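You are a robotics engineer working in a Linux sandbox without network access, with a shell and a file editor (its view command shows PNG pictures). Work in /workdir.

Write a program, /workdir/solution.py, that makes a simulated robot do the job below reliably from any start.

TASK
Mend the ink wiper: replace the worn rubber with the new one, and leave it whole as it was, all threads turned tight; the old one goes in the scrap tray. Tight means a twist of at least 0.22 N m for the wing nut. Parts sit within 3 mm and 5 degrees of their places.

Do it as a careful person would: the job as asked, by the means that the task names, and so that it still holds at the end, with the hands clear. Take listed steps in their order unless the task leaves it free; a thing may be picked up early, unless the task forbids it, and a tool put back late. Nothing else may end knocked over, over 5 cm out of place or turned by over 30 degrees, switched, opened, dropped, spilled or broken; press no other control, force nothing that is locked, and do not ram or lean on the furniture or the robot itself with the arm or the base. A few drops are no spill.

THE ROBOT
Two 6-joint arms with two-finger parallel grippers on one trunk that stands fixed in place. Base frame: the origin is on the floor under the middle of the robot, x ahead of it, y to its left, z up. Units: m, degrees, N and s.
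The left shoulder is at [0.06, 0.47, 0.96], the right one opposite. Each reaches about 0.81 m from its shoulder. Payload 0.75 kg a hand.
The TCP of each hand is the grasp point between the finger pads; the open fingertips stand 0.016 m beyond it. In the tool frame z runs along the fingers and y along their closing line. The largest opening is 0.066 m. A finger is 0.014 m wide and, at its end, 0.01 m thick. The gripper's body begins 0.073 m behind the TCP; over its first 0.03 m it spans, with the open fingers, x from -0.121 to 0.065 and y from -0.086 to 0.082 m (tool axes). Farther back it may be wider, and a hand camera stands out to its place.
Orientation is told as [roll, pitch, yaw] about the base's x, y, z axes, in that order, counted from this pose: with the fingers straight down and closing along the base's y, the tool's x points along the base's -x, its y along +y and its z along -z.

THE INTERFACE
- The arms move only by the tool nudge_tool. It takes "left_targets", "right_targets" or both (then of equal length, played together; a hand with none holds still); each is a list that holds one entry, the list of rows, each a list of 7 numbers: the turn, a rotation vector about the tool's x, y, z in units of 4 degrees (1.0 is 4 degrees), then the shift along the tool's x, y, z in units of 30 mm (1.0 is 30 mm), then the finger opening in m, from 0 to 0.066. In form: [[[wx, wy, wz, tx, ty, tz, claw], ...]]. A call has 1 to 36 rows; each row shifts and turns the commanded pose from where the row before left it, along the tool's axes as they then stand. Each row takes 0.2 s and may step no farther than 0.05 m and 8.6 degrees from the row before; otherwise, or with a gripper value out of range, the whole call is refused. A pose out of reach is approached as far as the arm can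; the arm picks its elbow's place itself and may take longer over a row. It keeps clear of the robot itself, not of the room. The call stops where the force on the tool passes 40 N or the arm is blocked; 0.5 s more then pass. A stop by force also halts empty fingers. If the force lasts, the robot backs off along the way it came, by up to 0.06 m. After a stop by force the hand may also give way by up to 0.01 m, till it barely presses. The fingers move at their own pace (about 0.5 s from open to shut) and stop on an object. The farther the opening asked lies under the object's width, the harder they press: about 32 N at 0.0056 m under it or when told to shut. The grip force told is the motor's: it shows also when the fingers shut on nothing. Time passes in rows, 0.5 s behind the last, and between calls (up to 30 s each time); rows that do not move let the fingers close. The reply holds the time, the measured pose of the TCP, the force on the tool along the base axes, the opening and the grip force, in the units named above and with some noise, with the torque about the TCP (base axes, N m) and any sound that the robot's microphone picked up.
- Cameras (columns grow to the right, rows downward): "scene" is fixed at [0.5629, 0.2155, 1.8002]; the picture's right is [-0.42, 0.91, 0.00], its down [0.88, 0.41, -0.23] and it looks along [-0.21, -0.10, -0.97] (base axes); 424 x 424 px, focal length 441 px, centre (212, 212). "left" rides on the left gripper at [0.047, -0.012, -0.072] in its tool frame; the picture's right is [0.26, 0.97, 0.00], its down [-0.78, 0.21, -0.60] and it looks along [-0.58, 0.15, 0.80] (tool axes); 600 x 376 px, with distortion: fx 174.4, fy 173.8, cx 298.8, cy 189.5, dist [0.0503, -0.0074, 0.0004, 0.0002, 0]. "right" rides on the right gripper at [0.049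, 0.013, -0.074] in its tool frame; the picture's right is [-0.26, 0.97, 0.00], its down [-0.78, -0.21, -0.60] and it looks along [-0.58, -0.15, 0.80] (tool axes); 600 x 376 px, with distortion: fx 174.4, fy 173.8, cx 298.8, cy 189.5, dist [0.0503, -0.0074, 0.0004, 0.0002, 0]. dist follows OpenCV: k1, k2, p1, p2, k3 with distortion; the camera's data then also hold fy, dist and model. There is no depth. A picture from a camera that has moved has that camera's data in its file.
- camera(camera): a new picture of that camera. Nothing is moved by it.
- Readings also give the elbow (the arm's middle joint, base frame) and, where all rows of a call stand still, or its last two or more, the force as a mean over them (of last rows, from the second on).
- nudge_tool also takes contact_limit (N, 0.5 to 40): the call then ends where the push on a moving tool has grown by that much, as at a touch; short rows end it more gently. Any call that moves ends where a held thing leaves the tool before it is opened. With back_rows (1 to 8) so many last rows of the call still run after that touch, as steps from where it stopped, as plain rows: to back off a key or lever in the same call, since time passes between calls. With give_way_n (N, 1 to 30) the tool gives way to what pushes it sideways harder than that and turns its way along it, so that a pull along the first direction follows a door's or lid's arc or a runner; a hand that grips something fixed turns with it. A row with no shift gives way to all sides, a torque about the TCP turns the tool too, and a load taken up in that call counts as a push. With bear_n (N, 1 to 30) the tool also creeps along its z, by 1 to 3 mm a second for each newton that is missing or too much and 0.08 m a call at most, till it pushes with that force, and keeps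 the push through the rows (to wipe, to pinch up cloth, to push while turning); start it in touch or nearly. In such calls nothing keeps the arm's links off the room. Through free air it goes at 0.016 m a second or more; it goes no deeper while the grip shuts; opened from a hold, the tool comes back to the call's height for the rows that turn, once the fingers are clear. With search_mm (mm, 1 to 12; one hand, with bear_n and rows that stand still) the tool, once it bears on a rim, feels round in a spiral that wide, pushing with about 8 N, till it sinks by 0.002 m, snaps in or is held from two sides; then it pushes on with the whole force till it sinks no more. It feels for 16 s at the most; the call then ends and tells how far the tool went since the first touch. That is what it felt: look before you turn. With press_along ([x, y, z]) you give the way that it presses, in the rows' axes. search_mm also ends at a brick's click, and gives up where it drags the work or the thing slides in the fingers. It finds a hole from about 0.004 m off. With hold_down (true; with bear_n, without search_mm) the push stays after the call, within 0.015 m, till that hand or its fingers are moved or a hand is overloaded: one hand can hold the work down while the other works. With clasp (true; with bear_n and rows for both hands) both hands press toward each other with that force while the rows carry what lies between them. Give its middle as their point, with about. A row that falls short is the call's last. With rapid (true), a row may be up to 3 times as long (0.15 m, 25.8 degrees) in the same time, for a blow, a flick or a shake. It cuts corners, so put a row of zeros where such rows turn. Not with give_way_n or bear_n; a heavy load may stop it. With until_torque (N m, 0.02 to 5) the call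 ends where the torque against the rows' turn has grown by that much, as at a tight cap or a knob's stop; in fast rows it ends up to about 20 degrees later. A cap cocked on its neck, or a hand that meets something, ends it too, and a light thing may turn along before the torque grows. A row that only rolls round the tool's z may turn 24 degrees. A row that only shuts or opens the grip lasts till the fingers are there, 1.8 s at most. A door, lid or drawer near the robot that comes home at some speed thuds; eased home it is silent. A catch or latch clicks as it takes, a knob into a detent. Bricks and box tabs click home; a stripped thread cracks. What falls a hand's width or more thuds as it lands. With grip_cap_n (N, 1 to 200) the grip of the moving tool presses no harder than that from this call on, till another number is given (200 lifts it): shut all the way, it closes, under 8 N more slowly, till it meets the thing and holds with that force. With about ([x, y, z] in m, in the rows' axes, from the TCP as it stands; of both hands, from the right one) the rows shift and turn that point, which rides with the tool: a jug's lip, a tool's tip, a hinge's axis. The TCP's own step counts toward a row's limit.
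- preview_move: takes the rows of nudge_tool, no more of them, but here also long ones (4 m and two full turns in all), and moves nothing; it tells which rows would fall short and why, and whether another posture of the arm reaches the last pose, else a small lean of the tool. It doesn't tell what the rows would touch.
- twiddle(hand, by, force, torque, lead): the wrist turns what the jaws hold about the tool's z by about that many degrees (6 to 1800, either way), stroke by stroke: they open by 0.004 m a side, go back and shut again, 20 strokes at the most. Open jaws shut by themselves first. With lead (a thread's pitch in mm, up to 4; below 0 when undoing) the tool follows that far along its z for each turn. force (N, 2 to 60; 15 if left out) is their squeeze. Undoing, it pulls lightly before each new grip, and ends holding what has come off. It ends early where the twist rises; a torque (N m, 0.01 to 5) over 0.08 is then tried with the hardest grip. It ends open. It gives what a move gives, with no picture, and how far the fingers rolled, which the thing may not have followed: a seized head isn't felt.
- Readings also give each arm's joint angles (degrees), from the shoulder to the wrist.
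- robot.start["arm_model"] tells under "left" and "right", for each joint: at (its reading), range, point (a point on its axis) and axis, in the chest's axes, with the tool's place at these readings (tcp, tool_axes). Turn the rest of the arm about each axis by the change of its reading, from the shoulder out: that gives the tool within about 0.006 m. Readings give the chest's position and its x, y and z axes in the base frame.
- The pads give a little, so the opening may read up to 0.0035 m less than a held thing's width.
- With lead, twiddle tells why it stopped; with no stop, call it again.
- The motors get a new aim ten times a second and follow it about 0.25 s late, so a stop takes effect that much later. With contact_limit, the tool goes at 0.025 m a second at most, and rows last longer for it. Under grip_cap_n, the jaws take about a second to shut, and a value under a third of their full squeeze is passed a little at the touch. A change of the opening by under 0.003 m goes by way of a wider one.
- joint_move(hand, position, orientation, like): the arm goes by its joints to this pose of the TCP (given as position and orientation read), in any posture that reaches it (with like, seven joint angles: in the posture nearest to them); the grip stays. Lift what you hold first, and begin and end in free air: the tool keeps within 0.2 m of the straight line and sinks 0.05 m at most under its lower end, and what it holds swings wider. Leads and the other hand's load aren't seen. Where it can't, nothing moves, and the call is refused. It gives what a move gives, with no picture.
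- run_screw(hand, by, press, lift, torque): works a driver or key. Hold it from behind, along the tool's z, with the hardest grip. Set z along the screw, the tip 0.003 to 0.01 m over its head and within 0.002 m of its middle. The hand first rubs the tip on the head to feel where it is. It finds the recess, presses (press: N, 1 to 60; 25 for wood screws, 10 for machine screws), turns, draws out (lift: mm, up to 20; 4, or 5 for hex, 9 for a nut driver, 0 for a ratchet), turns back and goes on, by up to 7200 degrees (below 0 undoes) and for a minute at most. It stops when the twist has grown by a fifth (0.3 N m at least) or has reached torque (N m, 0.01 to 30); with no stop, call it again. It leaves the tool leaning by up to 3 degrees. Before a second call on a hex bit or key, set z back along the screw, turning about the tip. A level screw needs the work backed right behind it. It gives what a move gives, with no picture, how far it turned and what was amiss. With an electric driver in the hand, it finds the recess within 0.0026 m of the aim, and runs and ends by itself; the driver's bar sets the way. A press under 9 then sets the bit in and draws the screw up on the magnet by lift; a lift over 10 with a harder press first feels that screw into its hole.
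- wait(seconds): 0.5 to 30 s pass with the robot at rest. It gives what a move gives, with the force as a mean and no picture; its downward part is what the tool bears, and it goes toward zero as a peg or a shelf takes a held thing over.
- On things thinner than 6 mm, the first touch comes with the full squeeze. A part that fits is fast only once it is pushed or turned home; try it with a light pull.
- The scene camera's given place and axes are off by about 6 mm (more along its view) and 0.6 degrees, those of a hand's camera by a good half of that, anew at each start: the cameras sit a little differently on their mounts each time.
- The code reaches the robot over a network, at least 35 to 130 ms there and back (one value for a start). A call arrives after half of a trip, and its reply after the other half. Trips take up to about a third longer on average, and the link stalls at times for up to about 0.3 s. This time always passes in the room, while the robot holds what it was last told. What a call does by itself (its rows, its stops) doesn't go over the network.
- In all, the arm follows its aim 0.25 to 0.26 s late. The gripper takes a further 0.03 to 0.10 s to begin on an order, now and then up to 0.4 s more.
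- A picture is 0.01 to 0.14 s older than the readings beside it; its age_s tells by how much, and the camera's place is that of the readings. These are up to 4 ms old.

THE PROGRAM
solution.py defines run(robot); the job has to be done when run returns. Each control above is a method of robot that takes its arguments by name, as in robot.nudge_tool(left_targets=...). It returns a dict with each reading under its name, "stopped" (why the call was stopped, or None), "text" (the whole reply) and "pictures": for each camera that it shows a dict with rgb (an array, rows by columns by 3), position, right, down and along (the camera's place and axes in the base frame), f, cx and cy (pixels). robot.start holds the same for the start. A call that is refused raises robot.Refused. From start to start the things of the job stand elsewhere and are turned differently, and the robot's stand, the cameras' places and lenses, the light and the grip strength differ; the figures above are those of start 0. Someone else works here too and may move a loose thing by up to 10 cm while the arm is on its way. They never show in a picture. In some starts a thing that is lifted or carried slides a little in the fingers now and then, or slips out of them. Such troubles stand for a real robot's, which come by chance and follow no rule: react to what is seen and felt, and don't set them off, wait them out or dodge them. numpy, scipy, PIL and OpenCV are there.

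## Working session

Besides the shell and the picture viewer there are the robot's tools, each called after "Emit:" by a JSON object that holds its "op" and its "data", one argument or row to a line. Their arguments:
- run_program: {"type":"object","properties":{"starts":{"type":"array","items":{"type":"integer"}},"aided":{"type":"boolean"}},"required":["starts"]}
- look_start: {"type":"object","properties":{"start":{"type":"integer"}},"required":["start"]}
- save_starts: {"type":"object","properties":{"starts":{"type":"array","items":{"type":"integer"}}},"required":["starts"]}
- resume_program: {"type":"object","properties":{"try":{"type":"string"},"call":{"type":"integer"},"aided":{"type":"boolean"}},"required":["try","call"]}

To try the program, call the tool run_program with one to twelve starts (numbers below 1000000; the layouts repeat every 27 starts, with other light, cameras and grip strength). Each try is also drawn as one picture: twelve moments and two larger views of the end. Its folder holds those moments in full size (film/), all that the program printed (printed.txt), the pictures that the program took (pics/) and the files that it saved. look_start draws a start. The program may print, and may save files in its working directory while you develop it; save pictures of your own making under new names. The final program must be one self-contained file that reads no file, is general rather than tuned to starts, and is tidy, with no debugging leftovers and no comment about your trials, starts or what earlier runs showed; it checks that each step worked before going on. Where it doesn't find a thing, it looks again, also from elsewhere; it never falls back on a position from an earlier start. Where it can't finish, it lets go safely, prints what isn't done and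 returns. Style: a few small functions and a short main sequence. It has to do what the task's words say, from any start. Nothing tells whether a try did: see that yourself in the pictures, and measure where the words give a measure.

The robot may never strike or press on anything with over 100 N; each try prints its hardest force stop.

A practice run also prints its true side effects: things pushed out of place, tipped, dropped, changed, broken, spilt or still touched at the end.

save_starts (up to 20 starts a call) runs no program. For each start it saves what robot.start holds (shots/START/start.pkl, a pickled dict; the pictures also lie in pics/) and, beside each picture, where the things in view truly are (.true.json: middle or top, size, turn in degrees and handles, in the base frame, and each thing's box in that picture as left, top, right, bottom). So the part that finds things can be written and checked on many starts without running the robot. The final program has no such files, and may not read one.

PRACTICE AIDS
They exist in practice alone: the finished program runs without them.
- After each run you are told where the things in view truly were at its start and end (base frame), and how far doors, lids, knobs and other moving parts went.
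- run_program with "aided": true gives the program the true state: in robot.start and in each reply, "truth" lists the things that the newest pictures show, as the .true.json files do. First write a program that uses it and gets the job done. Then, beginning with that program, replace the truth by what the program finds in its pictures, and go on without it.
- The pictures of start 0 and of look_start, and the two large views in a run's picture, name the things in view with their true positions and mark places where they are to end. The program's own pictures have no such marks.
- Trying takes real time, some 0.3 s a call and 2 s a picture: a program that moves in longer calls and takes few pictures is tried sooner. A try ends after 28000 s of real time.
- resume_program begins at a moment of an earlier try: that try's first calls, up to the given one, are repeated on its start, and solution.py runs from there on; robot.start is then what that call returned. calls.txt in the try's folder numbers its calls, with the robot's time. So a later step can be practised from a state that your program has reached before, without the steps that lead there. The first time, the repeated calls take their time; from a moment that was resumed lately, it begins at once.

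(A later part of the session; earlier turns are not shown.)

```bash
cd /workdir/dev && cat p4_bench.py p5_plan.py
```

```text
# ---------------------------------------------------------------- grips

Grip = namedtuple('Grip', 'pose width cost')  # the pose is the tool's, in the frame of what it holds
SLACK = .012  # how much wider than a thing the fingers open round it


def strip_grip(box, along, lean, flip, cant, rise):
    """A grip across a strip: so far toward the camera's side, leaning that way, and canted sideways."""
    (_, near, bottom), (_, far, _) = box[:2]
    height = .0015 + rise + .005 * abs(np.sin(np.radians(lean))) - (far - near) / 2 * abs(np.sin(np.radians(cant)))
    pose = shift(0, (near + far) / 2, bottom + height) @ turn('z', flip) @ shift(x=-along) @ turn('yx', (-lean, cant))
    cost = 20 * abs(along - .01) + abs(lean) / 25 + abs(cant) / 4 + 200 * rise
    return Grip(pose @ DOWN @ shift(-.003, 0, -TIP), far - near, cost)


def strip_grips(box, places=(.01, -.005, .025, -.02, .04, -.035, .055, -.05)):
    """The grips on a strip, the two plain ones first; each with its canted forms."""
    return [[strip_grip(box, *basic, *form) for form in product((0, 7, -7, 14, -14), (0, .003))]
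            for basic in product(places, (0, 10, 20, 28, -12), (0, 180))]


NUT_GRIPS = [[Grip(shift(z=.015) @ turn('z', flip) @ turn('y', -lean) @ shift(z=.007) @ DOWN, .033, lean / 25)]
             for lean in (0, 14, 28) for flip in (90, -90)]
HANDLE_GRIPS = sum(strip_grips(HANDLE[3]._replace(low=(-.09, .031, BED + .001)), (.01, -.005)), [])
CLAMPED_GRIPS = sum(strip_grips(placed(BAR, z=BED + THICK)[0], (.01, -.005)), [])


def hand_points(opening):
    """Points on the underside of the hand, in the tool frame."""
    rows = (((-2, 8), (0, 2), 16), ((-6, 10), (0, 6), 7), ((-12, 13), (0, 14), -11),
            ((0, 11), (22, 34, 46), -13), ((18, -20), (16, 46), -24))
    finger = [(x, y, z) for xs, ys, z in rows for x in xs for y in ys]
    return np.vstack([*both_fingers(finger, opening), list(product((-.121, .065), (-.086, .086), [-.073]))])


# ---------------------------------------------------------------- the bench: what lies where, and where there is room

MAP, MAP_HALF, MAP_GRAIN = shift(.5, 0, BENCH), (.32, .6), .002


def footprint(boxes, margin=0):
    """Points all over the ground that a body covers."""
    low, high = np.min([b.low for b in boxes], 0) - margin, np.max([b.high for b in boxes], 0) + margin
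    return np.array(list(product(*(np.linspace(a, b, int((b - a) / .01) + 2) for a, b in zip(low[:2], high[:2])), [0])))


def spread(poses, points):
    """The same points in each of many poses."""
    return points @ np.swapaxes(poses[..., :3, :3], -1, -2) + poses[..., None, :3, 3]


def cells(points):
    return np.round((points[..., :2] - MAP[:2, 3] + MAP_HALF) / MAP_GRAIN).astype(np.int32)


def under(image, points):
    """What a map holds under these points."""
    column, row = np.moveaxis(np.clip(cells(points), 0, np.subtract(image.shape[::-1], 1)), -1, 0)
    return image[row, column]


def relief(bodies, margin):
    """A map of the heights of these bodies, each widened by a margin."""
    image = np.full([int(2 * h / MAP_GRAIN + 1.5) for h in MAP_HALF[::-1]], BENCH)
    tops = [apply(pose, list(product((x0 - margin, x1 + margin), (y0 - margin, y1 + margin), [z1])))
            for boxes, pose in bodies for (x0, y0, _), (x1, y1, z1), *_ in boxes]
    for top in sorted(tops, key=lambda corners: corners[:, 2].max()):
        cv2.fillConvexPoly(image, cv2.convexHull(cells(top)), top[:, 2].max())
    return image


class Part:
    """A thing on the bench; one with a seat belongs there on the handle."""

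    def __init__(self, name, boxes, weight=0, seat=None, mounted=False):
        self.name, self.boxes, self.weight, self.seat, self.mounted = name, boxes, weight, seat, mounted
        self.grips = [] if seat is None else NUT_GRIPS if boxes is NUT else strip_grips(boxes[0])
        self.pose, self.tight = None, False


class Bench:
    """All that is known of the things on the bench."""

    def __init__(self):
        self.wiper = Part('wiper', HANDLE, 4)
        self.worn = Part('worn rubber', WORN, .8, shift(z=BED), True)
        self.new = Part('new rubber', NEW, .8, shift(z=BED))
        self.bar = Part('clamp bar', BAR, 1, shift(z=BED + THICK), True)
        self.nuts = [Part('wing nut', NUT, 0, shift(x, 0, SEATED), True) for x in (-STUD, STUD)]
        self.tray, self.board = Part('scrap tray', TRAY), Part('spares board', BOARD)
        self.parts = [self.wiper, self.tray, self.new, self.board, self.worn, self.bar, *self.nuts]
        self.clutter, self.edge = None, np.inf

    def shape(self, part, *but):
        """A thing's boxes; the wiper's are those of the handle with all that is on it."""
        on_it = [p for p in self.parts if p.mounted and part is self.wiper and p not in but]
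        return part.boxes + [box for p in on_it for box in placed(p.boxes, *p.seat[:3, 3])]

    def place(self, part):
        return self.wiper.pose @ part.seat if part.mounted else part.pose

    def bodies(self, *but):
        return [(self.shape(p, *but), p.pose) for p in self.parts if not (p.pose is None or p.mounted or p in but)]

    def seek(self, view, part, reach, swing, grain=.002, height=None):
        """Where a part shows best in a picture, near its last known pose if it has one; and how well."""
        plane = shift(.45, 0, BENCH + .012 * (part is self.new))
        if part.pose is not None:
            plane = flat(part.pose, height or part.pose[2, 3])
        if part.boxes is NUT:
            return fit_nut(view, plane, reach, min(swing, 90), self.bodies(part))[:2]
        pose, match = search(view, self.shape(part), plane, reach, swing, grain)
        return right_way_round(view, pose) if part.boxes is NEW else pose, match

    def update(self, view, parts):
        """Bring these things' poses up to date from a wide picture; return those that it does not show."""
        missing = []
        for part in parts:
            faint = part is self.board or part.boxes is NUT
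            still = 0 if part.pose is None else self.seek(view, part, .016, 4)[1]
            if still < (.25 if faint else .6):
                pose, match = self.seek(view, part, (.24, .5) if part.pose is None else .15, 180, .004)
                if match > max(still + .2, .15 if part is self.board else .35):
                    part.pose = pose
                    part.pose = self.seek(view, part, .008, 4)[0]
                else:
                    missing.append(part)
        return missing

    def locate(self, view, part, others):
        """A thing's exact pose in a near picture, sought first close to where it was and then farther round."""
        best, boxes = Fit(part.pose, 0, 0, None), self.shape(part)
        heights = [BENCH] if part.seat is None else [part.pose[2, 3], BENCH, BENCH + .008, BENCH + .018, BENCH + .027]
        for (reach, swing), height in product(((.025, 12), (.14, 180)), heights):
            if part.boxes is NUT:
                fit = fit_nut(view, flat(part.pose, height), reach, 90, others)
                fits = [fit] if np.abs(under(relief(others, 0), apply(fit.pose, RING * .008)) - height).min() < .003 else []
            else:
                found = self.seek(view, part, reach, swing, reach / 70 + .0016, height)[0]
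                tilts = (0, 16, -16) if part.seat is not None and best.share < .7 else (0,)
                fits = [fit_edges(view, boxes, guess, others) for guess in [part.pose] + [found @ turn('x', a) for a in tilts]]
            best = max([best, *fits], key=lambda fit: fit.share * fit.count)
            if best.share > (.45 if part.boxes is NUT else .7) and best.count > 40:
                return best.pose
        if best.share < (.35 if part.boxes is NUT else .5) or best.count < 40:
            raise Trouble(f'the {part.name} is not where it was')
        return best.pose

    def chart(self, view):
        """Mark what is neither bare bench nor a known thing, and how far forward the bench surely goes."""
        rgb, known = plan(view, MAP, MAP_HALF, MAP_GRAIN)
        level = rgb.mean(-1)
        tint = rgb / (level[..., None] + 30)
        odd = np.ptp(tint - np.median(tint[known], 0), axis=-1) > .2
        odd |= level < .6 * cv2.medianBlur(np.clip(level, 0, 255).astype(np.uint8), 41)
        self.clutter = ~known | ((cv2.blur(1. * odd, (5, 5)) > .35) & (relief(self.bodies(), .02) == BENCH))
        self.edge = min(self.edge, *(apply(p.pose, footprint(p.boxes))[:, 0].min()
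                                     for p in (self.wiper, self.tray, self.board) if p.pose is not None))

    def apart(self, part, margin):
        """Whether a part lies off the wiper by this margin."""
        ground = relief([(self.shape(self.wiper, part), self.wiper.pose)], margin)
        return not part.mounted and under(ground, apply(part.pose, footprint(part.boxes))).max() == BENCH

    def scrapped(self):
        """Whether the worn rubber lies within the tray's walls."""
        points = apply(inv(self.tray.pose) @ self.place(self.worn), footprint(WORN))
        return (np.abs(points) < (.117, .057, .02)).all()

    def rests(self, part, poses, margin):
        """Those of these poses at which a part lies level and clear on the bench or the board, set down there."""
        ground = relief(self.bodies(part), 0)
        ground[self.clutter | (relief(self.bodies(part, self.board), 0) > BENCH)] = np.nan
        base = spread(poses, footprint(part.boxes))[..., 0]
        poses = poses[(base.min(1) > self.edge - .01) & (base.mean(1) > self.edge + .025)]
        heights = under(ground, spread(poses, footprint(self.shape(part), margin)))
        poses[:, 2, 3] = heights[:, 0]
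        return poses[(np.ptp(heights, axis=1) == 0) & (heights[:, 0] < BENCH + .01)]

    def spots(self, part):
        """Free poses for a part all over the bench."""
        places = np.array([shift(x, y) for x in np.arange(self.edge, .68, .015) for y in np.arange(-.45, .55, .015)])
        middle = shift(*-footprint(part.boxes).mean(0))
        turns = range(0, 180, 45) if part.boxes is NUT else range(0, 360, 15)
        return np.vstack([self.rests(part, places @ turn('z', a) @ middle, .012) for a in turns])

    def hindrances(self, part, margin):
        """The heights that the hand must keep over while it holds a part, with this margin round the other things."""
        nuts = [(NUT, self.wiper.pose @ nut.seat) for nut in self.nuts if margin > .005 and part is not self.wiper]
        return relief(self.bodies(part) + nuts, margin) - .004

    def at_wiper(self, part):
        """The same for work on the wiper itself, whose shape is known closely."""
        wiper = relief([(self.shape(self.wiper, part), self.wiper.pose)], .001)
        return np.maximum(relief(self.bodies(part, self.wiper), .005) - .004, np.where(wiper > BENCH, wiper - .001, 0))
# ---------------------------------------------------------------- choosing arms, grips and places

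Leg = namedtuple('Leg', 'arm grip goal last')


def holds(arms, poses, grips, heights):
    """What each hold costs, by pose and by (arm, grip); infinite where the hand cannot be."""
    table = np.full((len(poses), len(arms), len(grips)), np.inf)
    for g, grip in enumerate(grips):
        tools = np.reshape(poses, (-1, 4, 4)) @ grip.pose
        efforts = np.transpose([arm.effort(tools) for arm in arms])
        rows = np.flatnonzero(np.isfinite(efforts).any(1))
        points = spread(tools[rows], hand_points(grip.width + SLACK))
        rows = rows[(points[..., 2] > under(heights, points)).all(1)]
        table[rows, :, g] = efforts[rows] + grip.cost / 2
    return table.reshape(len(poses), len(arms) * len(grips))


def takes(bench, arms, part):
    """For each arm with each grip, what taking a part costs, and the grip's best form; it is canted only toward level."""
    here, forms = bench.place(part), sum(part.grips, [])
    heights = bench.at_wiper(part) if part.mounted else bench.hindrances(part, .003)
    heights[heights < here[2, 3] - .001] = 0
    costs = holds(arms, [here], forms, heights).reshape(len(arms), -1)
    costs[:, [abs((here @ form.pose)[2, 1]) > abs(here[2, 1]) + .02 for form in forms]] = np.inf
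    costs = costs.reshape(len(arms) * len(part.grips), -1)
    return costs.min(1), [(arm, grips[k]) for (arm, grips), k in zip(product(arms, part.grips), costs.argmin(1))]


def tray_goals(tray):
    """Poses at which the worn rubber may be let go in the tray, the lowest and most central first."""
    places = sorted(product((0, .012, -.012), (0, .007, -.007), (0, 6, -6), (0, 180)), key=lambda p: np.count_nonzero(p[:3]))
    return [tray @ shift(x, y, z) @ turn('z', a + b) @ shift(*-footprint(WORN).mean(0))
            for z in (.008, .018, .028) for x, y, a, b in places]


def endings(bench, arms, part, grips):
    """Where a part is to end, and what it costs to bring it there with each arm and grip."""
    if part is bench.worn:
        goals = tray_goals(bench.tray.pose)
        return goals, holds(arms, goals, grips, bench.hindrances(part, .005)) + .02 * np.arange(len(goals))[:, None]
    goals = [bench.wiper.pose @ part.seat @ turn('z', a) for a in ((0, 90) if part.boxes is NUT else (0,))]
    costs = np.array([grip.cost for _ in arms for grip in grips])
    if part.boxes is NUT:
        costs[costs > .3] = np.inf
    return goals, holds(arms, goals, grips, bench.at_wiper(part)) + costs


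def next_leg(bench, arms, part, park=False):
    """The first leg of a part's cheapest way to its end, by free spots where the grip or the hand must change.

    With park, that leg ends on a spot out of the way. If a hand holds the part, it begins in that grip.
    """
    grips, spots = [forms[0] for forms in part.grips], bench.spots(part)
    holder = next((arm for arm in arms if arm.held is part), None)
    if holder:
        grips.append(present_grip(holder))
        options = list(product(arms, grips))
        first = [0 if arm is holder and grip is grips[-1] else np.inf for arm, grip in options]
    else:
        first, options = takes(bench, arms, part)
    goals, ends = endings(bench, arms, part, grips)
    between = np.minimum(*(holds(arms, spots, grips, bench.hindrances(part, m)) + c for m, c in ((.02, 0), (.008, 1.5))))
    detour = 2 + 2 * np.linalg.norm(spots[:, :3, 3] - bench.wiper.pose[:3, 3], axis=1) + 40 * (spots[:, 2, 3] - BENCH)
    to_go = ends.min(0)
    for _ in range(3):
        onward = (between + to_go).min(1, initial=np.inf) + detour
        to_go = np.minimum(to_go, (between + onward[:, None]).min(0, initial=np.inf))
    onward = (between + to_go).min(1, initial=np.inf) + detour
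    if park:
        ends, onward = ends + np.inf, np.minimum(onward, 15 + detour) + 6 * np.maximum(.22 - np.abs(spots[:, 1, 3]), 0)
    total = np.vstack([ends, between + onward[:, None]]) + first
    if not np.isfinite(total.min()):
        raise Trouble(f'there is no way to move the {part.name}')
    place, option = np.unravel_index(total.argmin(), total.shape)
    return Leg(*options[option], [*goals, *spots][place], place < len(goals))


def present_grip(arm):
    """The grip that an arm has on its part; the fingertips are taken to lie no lower than planned."""
    pose = inv(arm.hold)
    like = min((forms[0] for forms in arm.held.grips), key=lambda grip: gap(grip.pose, pose) + angle(grip.pose, pose) / 900)
    pose[2, 3] = max(pose[2, 3], like.pose[2, 3])
    return like._replace(pose=pose)


def nut_effort(arm, nuts):
    """An arm's effort in turning nuts at these poses."""
    tools = nuts.copy()
    tools[..., :3, :3] = (turn('z', -45 * np.sign(arm.shoulder[1])) @ DOWN)[:3, :3]
    return arm.effort(tools)


def station_cost(bench, arms, parts, wipers):
    """How hard it is to work on these parts, the first above all, at these poses of the wiper.

    Any arm may take a nut or the bar; a rubber is best taken by the arm on the side of where it goes or comes from.
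    """
    costs = []
    for part in parts:
        side = {bench.worn: bench.tray, bench.new: bench.new}.get(part)
        hands = [min(arms, key=lambda arm: np.linalg.norm(arm.shoulder - side.pose[:3, 3]))] if side else arms
        if part.boxes is NUT:
            ways = [2 * nut_effort(arm, wipers @ part.seat) for arm in hands]
        else:
            ways = [arm.effort(wipers @ (part.seat @ grip.pose)) + grip.cost
                    for arm in hands for grip, *_ in part.grips if abs(grip.pose[0, 3]) < .02]
        costs.append(np.min(ways, 0))
    return costs[0] + np.minimum(costs[1:], 7).sum(0)


def wiper_leg(bench, arms, cost):
    """The short move of the wiper that is best by this cost of its pose, or None if it lies well enough."""
    wiper, steps, now = bench.wiper, np.arange(-.12, .121, .01), cost(bench.wiper.pose[None])[0]
    if now < 2.5:
        return None
    goals = np.array([shift(x, y) @ wiper.pose @ turn('z', a) for x, y, a in product(steps, steps, range(-56, 57, 8))])
    goals = bench.rests(wiper, goals, .006)
    goals = goals[goals[:, 2, 3] == BENCH]
    grips = HANDLE_GRIPS + (CLAMPED_GRIPS if all(nut.mounted for nut in bench.nuts) else [])
    first = holds(arms, [wiper.pose], grips, bench.at_wiper(wiper))
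    grips = [grips[g] for g in np.argsort(first.reshape(len(arms), -1), axis=1)[:, :12].ravel()]
    total = holds(arms, [wiper.pose], grips, bench.at_wiper(wiper))
    total = total + holds(arms, goals, grips, bench.hindrances(wiper, .005))
    loose = [(part.boxes, part.pose) for part in (bench.new, bench.bar, *bench.nuts) if not part.mounted]
    crowded = under(relief(loose, .03), spread(goals, footprint(bench.shape(wiper)))).max(1) > BENCH
    way = [10 * gap(goal, wiper.pose) + angle(goal, wiper.pose) / 90 for goal in goals]
    total = total / 2 + (cost(goals) + way + 3 * crowded)[:, None]
    if total.min(initial=np.inf) + 2 >= now:
        return None
    place, option = np.unravel_index(total.argmin(), total.shape)
    return Leg(*list(product(arms, grips))[option], goals[place], True)
```

```bash
cd /workdir/dev && cat p6_job.py p7_nuts.py p8_main.py
```

```text
# ---------------------------------------------------------------- looking at things and moving them


class Hands:
    """The two arms at the bench."""

    def __init__(self, robot):
        self.robot, self.bench = robot, Bench()
        self.arms = [Arm(robot, side) for side in ('left', 'right')]

    @property
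    def holder(self):
        return next((arm for arm in self.arms if arm.held), None)

    def retire(self, *but):
        """Take the empty hands out of the way."""
        for arm in self.arms:
            if arm not in but and not arm.held and gap(arm.pose, arm.aside) > .05:
                if arm.pose[2, 3] < CRUISE + .02:
                    arm.go(arm.toward(arm.pose, CRUISE + .04), pace=.02)
                arm.go(arm.aside, pace=.04)

    def survey(self, *sought):
        """Look over the whole bench; what is sought and does not show there is looked for with the hands' cameras."""
        bench = self.bench
        self.retire()
        view = View(self.robot.camera(camera='scene')['pictures']['scene'])
        missing = bench.update(view, [part for part in bench.parts if not part.mounted and not self.holds(part)])
        missing = [part for part in missing if part in sought]
        for across, arm in product((.15, .38), self.arms):
            if missing and not self.holder:
                self.retire(arm)
                arm.go(arm.rolled(shift(.32, across * np.sign(arm.shoulder[1]), BENCH + .2) @ DOWN, 0), OPEN)
                missing = bench.update(arm.look(), missing)
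        for part in missing:
            if part.pose is None:
                raise Trouble(f'the {part.name} was not found')
        bench.chart(view)

    def holds(self, part):
        return any(arm.held is part for arm in self.arms)

    def overlook(self, arm, part):
        """Bring a hand to where its camera has a good view of a thing."""
        self.retire(arm)
        place = self.bench.place(part)
        pose = arm.rolled(shift(*place[:3, 3]) @ DOWN, 0) @ shift(x=.02)
        arm.travel(arm.toward(pose, BENCH + .11), OPEN)

    def use(self, arm):
        """Clear the way for an arm; before its first work, true up its camera and its readings at the wiper."""
        self.retire(arm)
        if not arm.anchored:
            self.overlook(arm, self.bench.wiper)
            arm.calibrate()
            known = self.bench.wiper.pose
            seen = self.bench.locate(arm.look(), self.bench.wiper, self.bench.bodies(self.bench.wiper))
            arm.anchor(seen, known if gap(seen, known) < .035 and angle(seen, known) < 12 else flat(seen, BENCH))
            arm.anchored = True

    def others(self, arm, part):
        """What may hide a part from a hand's camera."""
        held = [(self.bench.shape(arm.held), arm.pose @ arm.hold)] if arm.held and arm.held is not part else []
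        return self.bench.bodies(part, arm.held) + held

    def inspect(self, arm, part, view=None):
        """Find a thing, or the wiper if it is on it, with a hand's camera; the wiper also tells what is level."""
        view, wiper = view or arm.look(), self.bench.wiper
        part = wiper if part.mounted else part
        part.pose = seen = self.bench.locate(view, part, self.others(arm, part))
        if part is wiper and angle(seen, flat(seen, BENCH)) < 6:
            wiper.pose = flat(seen, BENCH)
            arm.anchor(seen, wiper.pose)
            view.pose = arm.pose @ arm.mount
        return view

    def regard(self, arm, view):
        """See how the held part lies in the fingers."""
        part, guess, others = arm.held, arm.pose @ arm.hold, self.others(arm, arm.held)
        if part.boxes is NUT:
            fit = fit_nut(view, guess, .004, 20, others)
        else:
            fits = (fit_edges(view, self.bench.shape(part), guess @ shift(x), others, (.006, .002, .003, .04, .1, .02))
                    for x in (0, .008, -.008))
            fit = max(fits, key=lambda f: f.share * f.count)
        if fit.share < (.3 if part.boxes is NUT else .45):
            raise Trouble(f'the {part.name} does not sit in the fingers as it should')
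        arm.hold = inv(arm.pose) @ fit.pose

    def close_on(self, arm, part, width):
        """Shut the fingers on a part and check by their opening that they have it."""
        hold = inv(arm.pose) @ self.bench.place(part)
        arm.grip(0)
        if not width - .0045 < arm.width < width + .003:
            raise Trouble(f'the fingers did not close on the {part.name}')
        arm.held, arm.hold = part, hold

    def let_go(self, arm):
        """Open the fingers from what they hold, and rise from it."""
        part = arm.held
        part.pose = arm.pose @ arm.hold
        arm.grip(min(arm.width + SLACK + .002, OPEN))
        arm.creep(shift(z=.016) @ arm.pose, .004)
        arm.go(arm.toward(arm.pose, arm.pose[2, 3] + .045), pace=.02)

    def take(self, arm, part, grip):
        """Pick a part up in this grip; give up if it turns out to lie elsewhere than was planned for."""
        self.use(arm)
        planned = self.bench.place(part)
        for height in (.06, .022):
            target = self.bench.place(part) @ grip.pose
            arm.travel(arm.toward(target, target[2, 3] + height), min(grip.width + SLACK, OPEN))
            self.inspect(arm, part)
            if gap(planned, self.bench.place(part)) > .012 or angle(planned, self.bench.place(part)) > 12:
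                return
        target = self.bench.place(part) @ grip.pose
        arm.centre(target)
        if part.boxes is NUT:
            target = self.feel_ground(arm, part, grip)
        elif arm.creep(target) and arm.pose[2, 3] > target[2, 3] + .004:
            raise Trouble(f'the fingers met something over the {part.name}')
        arm.centre(target)
        self.close_on(arm, part, grip.width)
        self.lift(arm, STUD_TOP - part.seat[2, 3] + .006 if part.mounted else .01)

    def feel_ground(self, arm, nut, grip):
        """Touch what a loose nut stands on, so that a last look from there tells exactly where to grip."""
        ground = nut.pose[2, 3]
        if arm.creep(shift(z=-.014) @ nut.pose @ grip.pose):
            tip = apply(arm.pose, (0, 0, TIP))[2]
            if abs(ground - tip) > .008:
                raise Trouble('the fingers met something beside the wing nut')
            arm.offset[2] += ground - tip
        arm.creep(shift(z=.004) @ arm.pose)
        nut.pose = fit_nut(arm.look(), nut.pose, .005, 20, self.bench.bodies(nut)).pose
        return nut.pose @ grip.pose

    def lift(self, arm, height):
        """Draw the held part straight up, then look at how it lies in the fingers."""
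        part = arm.held
        was_mounted, part.mounted, part.pose = part.mounted, False, self.bench.place(part)
        arm.creep(shift(z=height) @ arm.pose)
        view = self.inspect(arm, self.bench.wiper) if was_mounted else arm.look()
        self.regard(arm, view)

    def lay(self, arm, goal):
        """Set the held part down at a pose, by touch."""
        part, target = arm.held, goal @ inv(arm.hold)
        arm.travel(arm.toward(target, target[2, 3] + .012))
        if arm.creep(shift(z=-.012) @ arm.aim(goal)) and (arm.pose @ arm.hold)[2, 3] > goal[2, 3] + .012:
            raise Trouble(f'the {part.name} met something on its way down')
        self.let_go(arm)
        part.pose = flat(part.pose, goal[2, 3])
        self.inspect(arm, part)

    def scrap(self, arm):
        """Lay the worn rubber in the tray, after a look at that, and see that it lies inside."""
        bench, part = self.bench, arm.held
        arm.travel(arm.toward(next_leg(bench, self.arms, part).goal @ inv(arm.hold), CRUISE + .02))
        self.regard(arm, self.inspect(arm, bench.tray))
        bench.tray.pose = flat(bench.tray.pose, BENCH)
        leg = next_leg(bench, self.arms, part)
        target = leg.goal @ inv(arm.hold)
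        if leg.last:
            arm.travel(arm.toward(target, max(target[2, 3] + .03, BENCH + .06)))
            arm.creep(arm.aim(leg.goal), .004)
            self.let_go(arm)
            part.pose = flat(part.pose, BENCH + .004)
            self.inspect(arm, part)

    def line_up(self, arm, goal, heights):
        """Come down over a pose on the wiper in steps, with a look at the wiper and the held part at each."""
        for height in heights:
            target = shift(z=height) @ self.bench.wiper.pose @ goal @ inv(arm.hold)
            if height > .015:
                arm.travel(arm.toward(target, target[2, 3]))
            else:
                arm.creep(arm.aim(shift(z=height) @ self.bench.wiper.pose @ goal), .004)
            self.regard(arm, self.inspect(arm, self.bench.wiper))
        arm.centre(arm.aim(self.bench.wiper.pose @ goal))

    def seat(self, arm):
        """Slip the held strip over the studs and down to its seat."""
        part, wiper = arm.held, self.bench.wiper
        above = shift(z=STUD_TOP)
        self.line_up(arm, above, (.045, .02, .008))
        for x, y in ((0, 0), (0, 0), (1, 0), (-1, 0), (0, 1), (0, -1), (2, 0), (-2, 0)):
            self.line_up(arm, shift(x / 1000, y / 1000) @ above, (.003,))
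            arm.creep(arm.aim(wiper.pose @ shift(x / 1000, y / 1000, -.003) @ part.seat), .002)
            if (arm.pose @ arm.hold)[2, 3] < BENCH + part.seat[2, 3] + .004:
                self.let_go(arm)
                return self.check_seat(arm, part)
        raise Trouble(f'the {part.name} does not go over the studs')

    def check_seat(self, arm, part):
        """See whether a loose strip near the wiper lies on its seat."""
        bench = self.bench
        view = self.inspect(arm, part)
        part.mounted = near(part.pose, bench.wiper.pose @ part.seat, .012, 8)
        if part.mounted:
            seen = inv(arm.pose) @ part.pose
            self.inspect(arm, bench.wiper, view)
            part.pose = arm.pose @ seen
            part.mounted = near(part.pose, bench.place(part), .003, 5)

    def examine(self, part):
        """Look closely at a part with the nearer hand."""
        arm = min(self.arms, key=lambda a: np.linalg.norm(a.shoulder - self.bench.place(part)[:3, 3]))
        self.use(arm)
        self.overlook(arm, part)
        if part.mounted or part.seat is None or part.boxes is NUT:
            self.inspect(arm, part)
        else:
            self.check_seat(arm, part)

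    def shift_wiper(self, cost):
        """Carry the wiper to where this cost of its pose is low, if it does not lie well enough."""
        wiper = self.bench.wiper
        for _ in range(4):
            if not wiper_leg(self.bench, self.arms, cost):
                return
            self.examine(wiper)
            if leg := wiper_leg(self.bench, self.arms, cost):
                self.take(leg.arm, wiper, leg.grip)
            if self.holds(wiper):
                way = np.array([blend(wiper.pose, leg.goal, k / 8) for k in range(1, 8)])
                if len(self.bench.rests(wiper, way, 0)) == len(way):
                    leg.arm.go(shift(z=.012) @ leg.goal @ inv(leg.arm.hold), pace=.012)
                self.lay(leg.arm, leg.goal)


def near(A, B, distance, degrees):
    return gap(A, B) < distance and angle(A, B) < degrees
# ---------------------------------------------------------------- the wing nuts

WINGS, AROUND = .0335, .046  # across the wing tips, and the opening that passes round them


class Threads(Hands):
    """The hands' work on the wing nuts."""

    def size_up(self, arm, nut, doubt):
        """See how a nut on its stud points and how high it stands; within the doubt, the counted height holds."""
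        view, bench = self.inspect(arm, nut), self.bench
        fit = fit_nut(view, bench.place(nut), 0, 90, bench.bodies(nut), free=(2, 5))
        if fit.share < .3:
            nut.pose, nut.mounted = flat(fit.pose, BENCH), False
            raise Trouble('a wing nut is not on its stud')
        seat = inv(bench.wiper.pose) @ fit.pose
        height = np.clip(nut.seat[2, 3], seat[2, 3] - doubt, seat[2, 3] + doubt)
        nut.seat = flat(seat, max(height, SEATED))

    def over_nut(self, arm, nut, sense, across=0):
        """The tool's pose on a nut's wings that leaves the most roll in this sense; +1 undoes."""
        poses = [self.bench.place(nut) @ turn('z', across) @ grip.pose for grip, in NUT_GRIPS[:2]]
        return min((p for p in poses if abs(arm.roll_for(p)) < ROLL - 3), key=lambda p: sense * arm.roll_for(p))

    def approach(self, nut, sense):
        """Bring the open fingers of the better arm down round a nut on its stud."""
        self.examine(nut)
        arm = min(self.arms, key=lambda a: nut_effort(a, self.bench.place(nut)))
        if np.isinf(nut_effort(arm, self.bench.place(nut))):
            raise Trouble('a wing nut is out of reach')
        self.use(arm)
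        target = arm.rolled(self.over_nut(arm, nut, sense), 0)
        for height in (.045, .024):
            arm.travel(arm.toward(target, target[2, 3] + height), AROUND, target[2, 3] + height)
            self.size_up(arm, nut, .002)
            target = self.over_nut(arm, nut, sense)
        arm.centre(target)
        if arm.creep(target):
            raise Trouble('the fingers met something over a wing nut')
        return arm

    def stroke(self, arm, nut, sense, press, look, **options):
        """Grip a nut by its wing tips and give it up to half a turn; tell whether the torque limit ended that."""
        arm.face(self.over_nut(arm, nut, sense), AROUND)
        if look:
            self.size_up(arm, nut, .001)
        target = self.over_nut(arm, nut, sense)
        if abs(target[2, 3] - arm.pose[2, 3]) > .0025:
            arm.creep(target)
        arm.centre(target, .0008)
        self.close_on(arm, nut, WINGS)
        return self.wind(arm, nut, np.clip(arm.roll + 180 * sense, -160, 160), press, **options)

    def wind(self, arm, nut, end, press, **options):
        """Roll the held nut on its thread, pressing the wiper down, and keep count of its height."""
        start = arm.roll
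        if press:
            arm.press(press)
        stopped = arm.spin(end, 0, **options)
        nut.seat = shift(z=PITCH * (arm.roll - start) / 360) @ nut.seat @ turn('z', arm.roll - start)
        arm.hold = inv(arm.pose) @ self.bench.place(nut)
        return stopped

    def comes_off(self, arm, nut):
        """Try whether the held nut lifts off its stud; if the wiper comes along, set it down again."""
        start = arm.pose
        arm.creep(shift(z=.008) @ start)
        nut.mounted = False
        self.inspect(arm, self.bench.wiper)
        nut.pose = arm.pose @ arm.hold
        nut.mounted = (inv(self.bench.wiper.pose) @ nut.pose)[2, 3] < FREE + .004
        if nut.mounted:
            arm.creep(shift(z=-.008) @ arm.pose)
            nut.seat = flat(nut.seat, FREE - .001)
        return not nut.mounted

    def unscrew(self, nut):
        """Turn a nut till it comes off in the fingers."""
        arm = self.approach(nut, 1)
        for count in range(30):
            height = nut.seat[2, 3]
            self.stroke(arm, nut, 1, 10 * (height < SEATED + .0004), count % 3 == 1 or height > FREE - .0012)
            if (nut.seat[2, 3] > FREE + .0003 or count > 15) and self.comes_off(arm, nut):
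                return self.lift(arm, .006)
            arm.grip(AROUND)
        raise Trouble('a wing nut does not come off')

    def start_nut(self, arm):
        """Set the held nut on its stud and give it a first long turn."""
        nut, wiper = arm.held, self.bench.wiper
        stud = shift(nut.seat[0, 3], 0, FREE)
        stud = inv(wiper.pose) @ arm.rolled(wiper.pose @ stud @ inv(arm.hold), 150) @ arm.hold
        stud = shift(nut.seat[0, 3], 0, FREE) @ turn('z', heading(stud))
        self.line_up(arm, stud, (.04, .012))
        for _ in range(4):
            self.line_up(arm, stud, (.004,))
            arm.creep(arm.aim(wiper.pose @ stud @ shift(z=-.005)), .002)
            self.regard(arm, self.inspect(arm, wiper))
            if np.abs(arm.miss(arm.aim(wiper.pose @ stud))[:2]).max() < .001:
                break
        nut.seat, nut.mounted = stud, True
        self.wind(arm, nut, -160, 4, pace=12)
        self.let_go(arm)

    def run_down(self, arm, nut):
        """Turn a nut down its stud till it meets the bar."""
        for count in range(24):
            late = nut.seat[2, 3] < SEATED + .0017
            stopped = self.stroke(arm, nut, -1, 9 if nut.seat[2, 3] < FREE - .002 else 4, count % 2 == 0,
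                                  pace=7 if late else 22, until_torque=.12)
            arm.grip(AROUND)
            if stopped and nut.seat[2, 3] < SEATED + .002:
                return
            if count > 5 and nut.seat[2, 3] > FREE - .0016:
                break
        raise Trouble('a wing nut does not run down its thread')

    def tighten(self, arm, nut):
        """Grip a nut across its wings, lean on its hub, and turn till the wrist's give shows ample torque."""
        nut.seat = flat(nut.seat, SEATED)
        arm.creep(shift(z=.008) @ arm.pose)
        arm.face(self.over_nut(arm, nut, -1, 90), AROUND)
        self.size_up(arm, nut, .002)
        target = self.over_nut(arm, nut, -1, 90)
        arm.centre(target)
        arm.grip(.01)
        arm.creep(target, .002)
        self.close_on(arm, nut, .005)
        arm.press(17)
        for _ in range(30):
            arm.send([arm.command - np.radians([0, 0, 0, 0, 0, 2])])
            if arm.roll - np.degrees(arm.command[5]) > 2.4:
                break
        else:
            raise Trouble('a wing nut does not get tight')
        arm.spin(np.degrees(arm.command[5]) - 8, 0, pace=3)
        self.let_go(arm)
        nut.tight = True
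# ---------------------------------------------------------------- the repair


class Job(Threads):
    """The steps of the repair; each may be begun again after a mishap."""

    def bring(self, part, done, park=False):
        """Move a part toward its end, or with park out of the way, leg by leg till it is seen to be done."""
        for _ in range(8):
            if not self.holds(part):
                self.examine(part)
                if done():
                    return
                leg = next_leg(self.bench, self.arms, part, park)
                self.take(leg.arm, part, leg.grip)
            if self.holds(part):
                leg = next_leg(self.bench, self.arms, part, park)
                if not leg.last:
                    self.lay(leg.arm, leg.goal)
                else:
                    (self.scrap if part is self.bench.worn else self.start_nut if part.boxes is NUT else self.seat)(leg.arm)
                if not self.holds(part) and done():
                    return
        raise Trouble(f'the {part.name} does not get to its place')

    def put_by(self, part):
        if part.boxes is NUT and part.mounted:
            self.unscrew(part)
        self.bring(part, lambda: self.bench.apart(part, .02 if part is self.bench.new else .004), park=True)

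    def throw_out(self, part):
        self.bring(part, self.bench.scrapped)

    def fit(self, part):
        self.bring(part, lambda: part.mounted)

    def fasten(self, nut):
        if nut.mounted and nut.seat[2, 3] > SEATED + .002:
            self.unscrew(nut)
        if not nut.mounted:
            self.fit(nut)
        arm = self.approach(nut, -1)
        self.run_down(arm, nut)
        self.tighten(arm, nut)

    def free_hands(self):
        """After a mishap, open the fingers unless they still carry something, and raise them."""
        for arm in self.arms:
            if arm.held and not arm.held.mounted:
                arm.held.pose = flat(arm.pose @ arm.hold, BENCH)
            if not arm.held or arm.held.mounted or arm.width < .015:
                arm.grip(arm.opening or min(max(arm.width + SLACK, .02), OPEN))
            if arm.pose[2, 3] < CRUISE - .01:
                arm.creep(shift(z=.024) @ arm.pose, .004)
                arm.go(arm.toward(arm.pose, max(CRUISE, arm.pose[2, 3])), pace=.015)

    def set_down(self):
        """Lay down what a hand still carries."""
        if arm := self.holder:
            part = arm.held
            self.lay(arm, part.pose if part.seat is None else next_leg(self.bench, self.arms, part, True).goal)

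    def persist(self, step, part, cost=None):
        """Do a step on a part after a fresh look and with the wiper at hand; after a mishap, begin it again."""
        for attempt in range(6):
            try:
                if attempt:
                    self.free_hands()
                    self.set_down()
                self.survey(self.bench.wiper, part)
                if cost:
                    self.shift_wiper(cost)
                return step(part)
            except (Trouble, self.robot.Refused) as trouble:
                print('Beginning again:', trouble)
        raise Trouble(f'the work on the {part.name} keeps failing')

    def withdraw(self):
        """Let go of everything and take the hands away."""
        for action in (self.free_hands, self.set_down, self.free_hands, self.retire):
            try:
                action()
            except (Trouble, self.robot.Refused) as trouble:
                print('While withdrawing:', trouble)


def run(robot):
    job = Job(robot)
    bench, arms = job.bench, job.arms
    steps = [*((job.put_by, nut) for nut in bench.nuts), (job.put_by, bench.bar), (job.throw_out, bench.worn),
             (job.fit, bench.new), (job.fit, bench.bar), *((job.fasten, nut) for nut in bench.nuts)]
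    try:
        job.survey(bench.wiper, bench.tray, bench.new)
        home = bench.wiper.pose
        if not bench.apart(bench.new, .02):
            job.persist(job.put_by, bench.new)
        while steps:
            parts = list(dict.fromkeys(part for _, part in steps))
            job.persist(*steps[0], lambda poses: station_cost(bench, arms, parts, poses))
            steps.pop(0)
        job.persist(job.examine, bench.wiper, lambda poses: np.array([200 * gap(p, home) + angle(p, home) / 4 for p in poses]))
        print('The wiper is mended.')
    except Trouble as trouble:
        print(f'Stopped: {trouble}. Not done:', ', '.join(f'{step.__name__} {part.name}' for step, part in steps))
    job.withdraw()
```

```bash
cd /workdir/dev && cat z_log.py z_stop.py z_cfg.py mkdev.sh mk.sh show.py an25.py; ls /workdir /workdir/dev
```

```text
# ---- development logging (not part of the final program)
import pickle, functools, time as _time, traceback
np.set_printoptions(suppress=True,linewidth=220,precision=1)
LOG=open('log.txt','w'); DEPTH=[0]; J=[None]; SHOTS=[]; SENDS=[]; CALLS=[0]; TRUTH={}; LAST=[None]; CLOCK=[0]
def six(T): return np.r_[T[:3,3]*1000,np.degrees(rotvec(T))].round(1)
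def log(*a): LOG.write(f'{CLOCK[0]:4.0f} c{CALLS[0]:<4d}'+' '*DEPTH[0]+' '.join(map(str,a))+'\n'); LOG.flush()
def nm(x): return x.side if isinstance(x,Arm) else x.name+('' if x.boxes is not NUT else str(int(x.seat[0,3]>0))) if isinstance(x,Part) else f'g{x.cost:.1f}' if isinstance(x,Grip) else str(x) if isinstance(x,(int,float,bool)) else getattr(x,'__name__','')
def tpose(t):
    dy={'wiper handle':None,'worn rubber':.0115,'new rubber':.0115}.get(t['name'],0)
    return shift(*t['centre'])@turn('z',t['yaw'])@shift(y=dy or 0)
def trs(*names): return ' '.join(f"{t['name'].split()[0]}{(np.array(t['centre'])*1000).round(1)}y{t.get('yaw')}t{t.get('tilt')}" for n in names for t in TRUTH.get(n,[]))
class Spy:
    def __init__(s,r): s.r=r; s.start=SAVED['start'] if RESUME else r.start; s.Refused=r.Refused
    def __getattr__(s,k):
        f=getattr(s.r,k)
        def g(**kw):
            CALLS[0]+=1; rep=f(**kw); LAST[0]=rep; CLOCK[0]=rep.get('t',CLOCK[0])
            if rep.get('truth'):
                for n in {t['name'] for t in rep['truth']}: TRUTH[n]=[t for t in rep['truth'] if t['name']==n]
            if rep.get('stopped'): log('STOP',rep['stopped'][:110])
            for l in rep.get('text','').split('\n'):
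                if 'sound' in l or 'heard' in l: log('SOUND',l[:100])
            return rep
        return g
def traced(cls,name,after=None,before=True):
    f=getattr(cls,name)
    @functools.wraps(f)
    def g(self,*a,**k):
        if before: log(name,*[nm(x) for x in a]); DEPTH[0]+=1
        try: r=f(self,*a,**k)
        except Trouble as e:
            if not getattr(e,'told',0): log('TROUBLE',e); e.told=1
            raise
        finally: DEPTH[0]-=before
        if after: log(name,'->',after(self,r,*a))
        return r
    setattr(cls,name,g)
for n in 'survey take lay scrap seat examine unscrew start_nut run_down tighten approach free_hands'.split(): traced(Job,n)
_persist=Job.persist
def persist(self,step,part,cost=None):
    J[0]=self; STEP[0]+=1
    if RESUME and STEP[0]<SAVED['step']: return
    if RESUME and STEP[0]==SAVED['step']:
        for p,d in zip(self.bench.parts,SAVED['parts']): p.__dict__.update(d)
        for a,d in zip(self.arms,SAVED['arms']): a.__dict__.update(d)
        self.bench.edge=SAVED['edge']; CALLS[0]=SAVED['call']
    pickle.dump(dict(step=STEP[0],call=CALLS[0],edge=self.bench.edge,first=FIRST,start={k:v for k,v in self.robot.start.items() if k!='truth'},parts=[{k:getattr(p,k) for k in('pose','seat','mounted','tight')} for p in self.bench.parts],arms=[{k:getattr(a,k) for k in('skew','offset','mount','anchored','calibrated','command','opening','q','read','width')} for a in self.arms]),open(f'state{CALLS[0]}.pkl','wb'))
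    log('=====',step.__name__,nm(part)); return _persist(self,step,part,cost)
Job.persist=persist
STEP=[0]; FIRST=[]; SAVED=pickle.load(open(RESUME,'rb')) if RESUME else None
_survey=Job.survey
def survey(self,*s):
    if RESUME and not STEP[0]:
        for p,q in zip(self.bench.parts,SAVED['first']): p.pose=q
    else: _survey(self,*s)
    if not FIRST: FIRST.extend(p.pose for p in self.bench.parts)
Job.survey=survey
def plain(x): return [plain(y) for y in x] if isinstance(x,(list,tuple)) else {k:plain(v) for k,v in x.items()} if isinstance(x,dict) else x
FIT=[None]
_fe,_fn=fit_edges,fit_nut
def fit_edges(*a,**k): f=_fe(*a,**k); FIT.append(f); return f
def fit_nut(*a,**k): f=_fn(*a,**k); FIT.append(f); return f
def best():
    fs=[f for f in FIT if f]; FIT.clear()
    if not fs: return ''
    f=max(fs,key=lambda f:f.share*f.count); return f's{f.share:.2f} n{f.count:.0f} k{len(fs)}'+('' if f.doubt is None else f' d{(f.doubt[:3]*1000).round(2).tolist()}')
_locate=Bench.locate
def locate(self,view,part,others):
    FIT.clear(); SHOTS[-1]['fits'].append(('locate',part.name,self.shape(part),part.pose,others,view.pose))
    try: p=_locate(self,view,part,others)
    except Trouble: log('locate failed',nm(part),best()); raise
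    SHOTS[-1]['found'].append((self.shape(part),p,view.pose)); log('locate',nm(part),six(inv(part.pose)@p),best(),*([six(p)[[0,1,2,5]],trs(part.name)] if part is not self.wiper else [])); return p
Bench.locate=locate
_regard=Job.regard
def regard(self,arm,view):
    FIT.clear(); h=arm.hold; SHOTS[-1]['fits'].append(('regard',arm.held.name,self.bench.shape(arm.held),arm.pose@h,self.others(arm,arm.held),view.pose))
    try: _regard(self,arm,view)
    finally:
        SHOTS[-1]['found'].append((self.bench.shape(arm.held),arm.pose@arm.hold,view.pose))
        log('regard',six(inv(h)@arm.hold),best(),'rel',six(inv(self.bench.wiper.pose)@arm.pose@arm.hold),'true',rel(arm.held))
Job.regard=regard
def rel(part):
    if 'wiper handle' not in TRUTH or part.name not in TRUTH: return ''
    w=TRUTH['wiper handle'][0]; W=shift(*w['centre'][:2],BENCH)@turn('z',w['yaw'])@shift(y=-.02375)
    return ' '.join(f"{six(inv(W)@tpose(t))[[0,1,2,5]]}t{t['tilt']}" for t in TRUTH[part.name])
traced(Job,'size_up',lambda s,r,arm,nut,d: f'{six(nut.seat)[[2,5]]} fit z {(FIT[-1].pose[2,3]-BENCH)*1000:.1f} s{FIT[-1].share:.2f} true {rel(nut)}',False)
traced(Job,'wind',lambda s,r,arm,nut,*a: f'{r} roll {arm.roll:.0f} z {nut.seat[2,3]*1000:.1f} w{arm.width*1000:.1f} T{arm.reply[arm.side+"_torque"][2]} F{arm.reply[arm.side+"_wrist_force"]}',False)
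traced(Job,'close_on',lambda s,r,arm,*a: f'w{arm.width*1000:.1f}',False) if 0 else None
traced(Job,'comes_off',lambda s,r,arm,nut: f'{r} {six(inv(s.bench.wiper.pose)@nut.pose)} true {rel(nut)}',False)
traced(Job,'check_seat',lambda s,r,arm,p: f'{p.mounted} {six(inv(s.bench.wiper.pose)@p.pose)} true {rel(p)}',False)
traced(Job,'let_go',lambda s,r,arm: '',False)
_let=Job.let_go
def let_go(self,arm):
    log('release lead',round(arm.roll-np.degrees(arm.command[5]),2),'T',arm.reply[arm.side+'_torque'][2],'F',arm.reply[arm.side+'_wrist_force'],'w',arm.width); _let.__wrapped__(self,arm)
Job.let_go=let_go
_close=Job.close_on
def close_on(self,arm,part,width):
    try: _close(self,arm,part,width)
    finally:
        if not (part.boxes is NUT and part.mounted and width>.01 and arm.held): log('closed',f'w{arm.width*1000:.1f}',six(inv(self.bench.place(part))@arm.pose)[:3])
Job.close_on=close_on
_creep=Arm.creep
def creep(self,target,pace=.003):
    z=self.pose[2,3]; r=_creep(self,target,pace); log('creep',f'{(z-BENCH)*1000:.1f}>{(self.pose[2,3]-BENCH)*1000:.1f} of {(target[2,3]-BENCH)*1000:.1f}','TOUCH' if r else '',(self.miss(target)*(1000,1000,57)).round(1),f'tilt{angle(flat(self.pose,0)@turn("x",180),flat(self.pose,0)@inv(flat(self.pose,0))@self.pose)-angle(flat(target,0)@turn("x",180),target):.1f}'); return r
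Arm.creep=creep
_look=Arm.look
def look(self):
    v=_look(self); SHOTS.append(dict(call=CALLS[0],side=self.side,tool=self.pose,mount=self.mount,width=self.width,fits=[],found=[],truth=LAST[0].get('truth'))); return v
Arm.look=look
traced(Arm,'calibrate',lambda s,r: f'{s.calibrated}',False)
_wl=wiper_leg
def wiper_leg(bench,arms,cost):
    r=_wl(bench,arms,cost)
    if r: log('wiper_leg',nm(r.arm),nm(r.grip),six(inv(bench.wiper.pose)@r.goal))
    return r
_nl=next_leg
def next_leg(bench,arms,part,park=False):
    r=_nl(bench,arms,part,park); log('leg',nm(r.arm),nm(r.grip),six(r.goal)[[0,1,2,5]],r.last); return r
_upd=Bench.update
def update(self,view,parts):
    old=[p.pose for p in parts]; m=_upd(self,view,parts)
    for p,o in zip(parts,old):
        if p.pose is not o: log('update',nm(p),six(p.pose)[[0,1,2,5]],trs(p.name))
    if m: log('missing',*map(nm,m))
    return m
Bench.update=update
_send=Arm.send
def send(self,commands,opening=None,**o):
    r=_send(self,commands,opening,**o); import sys
    SENDS.append(dict(call=CALLS[0],t=CLOCK[0],by=sys._getframe(1).f_code.co_name,side=self.side,command=self.command,q=self.q,J=self.forward(self.q)[1],F=self.reply[self.side+'_wrist_force'],T=self.reply[self.side+'_torque'],load=self.load,z=self.pose[2,3],held=self.held.name if self.held else ''))
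    if DETAIL and self.pose[2,3]<BENCH+.065 and J[0]:
        import sys; w=TRUTH['wiper handle'][0]
        log('  .',sys._getframe(1).f_code.co_name,((self.pose[:3,3]-(0,0,BENCH))*1000).round(1),'lean',(self.pose[:2,2]*57.3).round(1),f'r{self.roll:.0f} w{self.width*1000:.0f} lead',np.degrees(self.command-self.q).round(2).tolist(),'F',self.reply[self.side+'_wrist_force'],'W',(np.array(w['centre'])*1000).round(1),w['yaw'],w['tilt'])
    return r
Arm.send=send
_run=run
def run(robot):
    t=_time.time()
    try: _run(Spy(robot))
    except KeyboardInterrupt: pass
    except Exception: log(traceback.format_exc()[-900:]); print('crashed')
    log('END real',round(_time.time()-t)); pickle.dump(plain(SHOTS),open('shots.pkl','wb')); pickle.dump(SENDS,open('sends.pkl','wb'))
_p2=Job.persist
def persist(self,step,part,cost=None):
    if STEP[0]>=(SAVED['step'] if RESUME else 1)+STOP_AFTER-1: raise KeyboardInterrupt
    return _p2(self,step,part,cost)
Job.persist=persist
STOP_AFTER=1
RESUME=None
DETAIL=0
#!/bin/bash
# usage: mkdev.sh [resume state file or -] [detail 0/1] [extra files]
cd /workdir/dev; r=${1:--}; [ "$r" = - ] && echo "RESUME=None" > z_cfg.py || echo "RESUME='/workdir/runs/$r'" > z_cfg.py; echo "DETAIL=${2:-0}" >> z_cfg.py
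./mk.sh p1_base.py p2_vision.py p2b_fingers.py p2c_nut.py p3_arm.py p4_bench.py p5_plan.py p6_job.py p7_nuts.py p8_main.py z_cfg.py z_log.py "${@:3}"; python lint.py
#!/bin/bash
cd /workdir/dev; out=../solution.py; : > $out
for f in "$@"; do cat $f >> $out; printf '\n\n' >> $out; done
python -m py_compile $out
exec(open('/workdir/dev/dbg.py').read())
run=sys.argv[1]; S=pickle.load(open(f'/workdir/runs/{run}/shots.pkl','rb')); ims=[]
pics=sorted(glob.glob(f'/workdir/runs/{run}/pics/*_*.png'))
def B(bs): return [Box(*b) for b in bs]
def getview(s):
    own=[p for p in pics if p.endswith(s['side']+'.png') and not p.split('/')[-1].startswith('000')]
    v=load(own[[x['call'] for x in S if x['side']==s['side']].index(s['call'])]); v.pose=s['tool']@s['mount']; mask_fingers(v,s['tool'],s['width']); return v
if __name__=='__main__' and len(sys.argv)>2:
  for c in map(int,sys.argv[2:]):
    s=[x for x in S if x['call']==c][0]; v=getview(s); im=cv2.resize(np.clip(v.rgb[:,:,::-1],0,255).astype(np.uint8),None,fx=2,fy=2,interpolation=cv2.INTER_CUBIC)
    for k,(kind,name,boxes,guess,others,vp) in enumerate(s['fits']):
        v.pose=vp; pose=s['found'][k][1] if k<len(s['found']) else guess; boxes=B(boxes); others=[(B(b),p) for b,p in others]
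        if name=='wing nut':
            o=nut_outline(v,pose,np.zeros(2),im.shape[:2],2); cv2.drawContours(im,cv2.findContours(o,1,1)[0],-1,(0,255,0),1); continue
        P,n,ch,al=expected_edges(v,boxes,pose,others)
        if not len(P): continue
        uv=v.pixels(apply(pose,P)); off,met=snap(v,uv,n,ch,2)
        for q,m,o in zip(uv,met,off): cv2.circle(im,tuple(np.round(((q+.5)*2-.5)*16).astype(int)),20,(255,0,0) if m and abs(o)<1 else (0,0,255) if m else (255,0,255),-1,cv2.LINE_AA,4)
    im=im[100:,200:1000].copy(); cv2.putText(im,str(c),(5,25),0,.8,(0,255,255),2); ims.append(im)
  sheet(ims,2 if len(ims)>1 else 1)
exec(open('dbg.py').read())
rows=[]
for run,side in (('019_start0','left'),('019_start8','right'),('019_start21','left'),('019_start21','right')):
    R=[s for s in pickle.load(open(f'../runs/{run}/sends.pkl','rb')) if s['side']==side]
    L=np.degrees([s['command']-s['q'] for s in R]); dq=np.degrees(np.diff([s['q'] for s in R],axis=0,prepend=[R[0]['q']])); ims=[]
    for j in (0,1,2,3,4):
        im=np.full((200,330,3),255,np.uint8)
        for y in (-1,0,1): cv2.line(im,(0,100-45*y),(330,100-45*y),(200,200,200))
        for k,s in enumerate(R):
            c=(0,0,255) if dq[k,j]>.12 else (255,0,0) if dq[k,j]<-.12 else (150,150,150); p=(int(k*320/len(R))+5,int(100-45*L[k,j]))
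            if s['held'] and s['z']<.81 and s['by']=='spin' or abs(s['F'][2])>9: c=(0,180,0)
            cv2.circle(im,p,3 if s['by']=='go' else 1,c,1 if s['by']=='go' else -1); cv2.circle(im,p,2,c,1)
        cv2.putText(im,f'{run[4:]} {side} j{j}',(3,12),0,.4,(0,0,0)); cv2.rectangle(im,(0,0),(329,199),(0,0,0)); ims.append(im)
    rows+=ims
sheet(rows,5)
/workdir:
__pycache__
dev
pics
runs
shots
solution.py
start0

/workdir/dev:
a.png
a1.png
an1.py
an10.py
an11.py
an12.py
an13.py
an14.py
an15.py
an16.py
an17.py
an18.py
an19.py
an2.py
an20.py
an21.py
an22.py
an23.py
an24.py
an25.py
an3.py
an4.py
an5.py
an6.py
an7.py
an8.py
an9.py
b.png
cal.pkl
crop.py
dbg.py
e1.py
e10.py
e11.py
e12.py
e13.py
e2.py
e3.py
e4.py
e5.py
e6.py
e7.py
e8.py
e9.py
e_common.py
f0.png
f2.png
f3.png
f5.png
fing.pkl
fing.py
kin.py
lay.pkl
lib0.py
lint.py
m0.png
m1.png
m2.png
mk.sh
mkdev.sh
mont.py
mounts.pkl
nutdata.pkl
o1.txt
o2.txt
old
p1_base.py
p2_vision.py
p2b_fingers.py
p2c_nut.py
p3_arm.py
p4_bench.py
p5_plan.py
p6_job.py
p7_nuts.py
p8_main.py
show.py
sub.py
vis0.py
w10.pkl
w10b.pkl
z_cfg.py
z_log.py
z_stop.py
```

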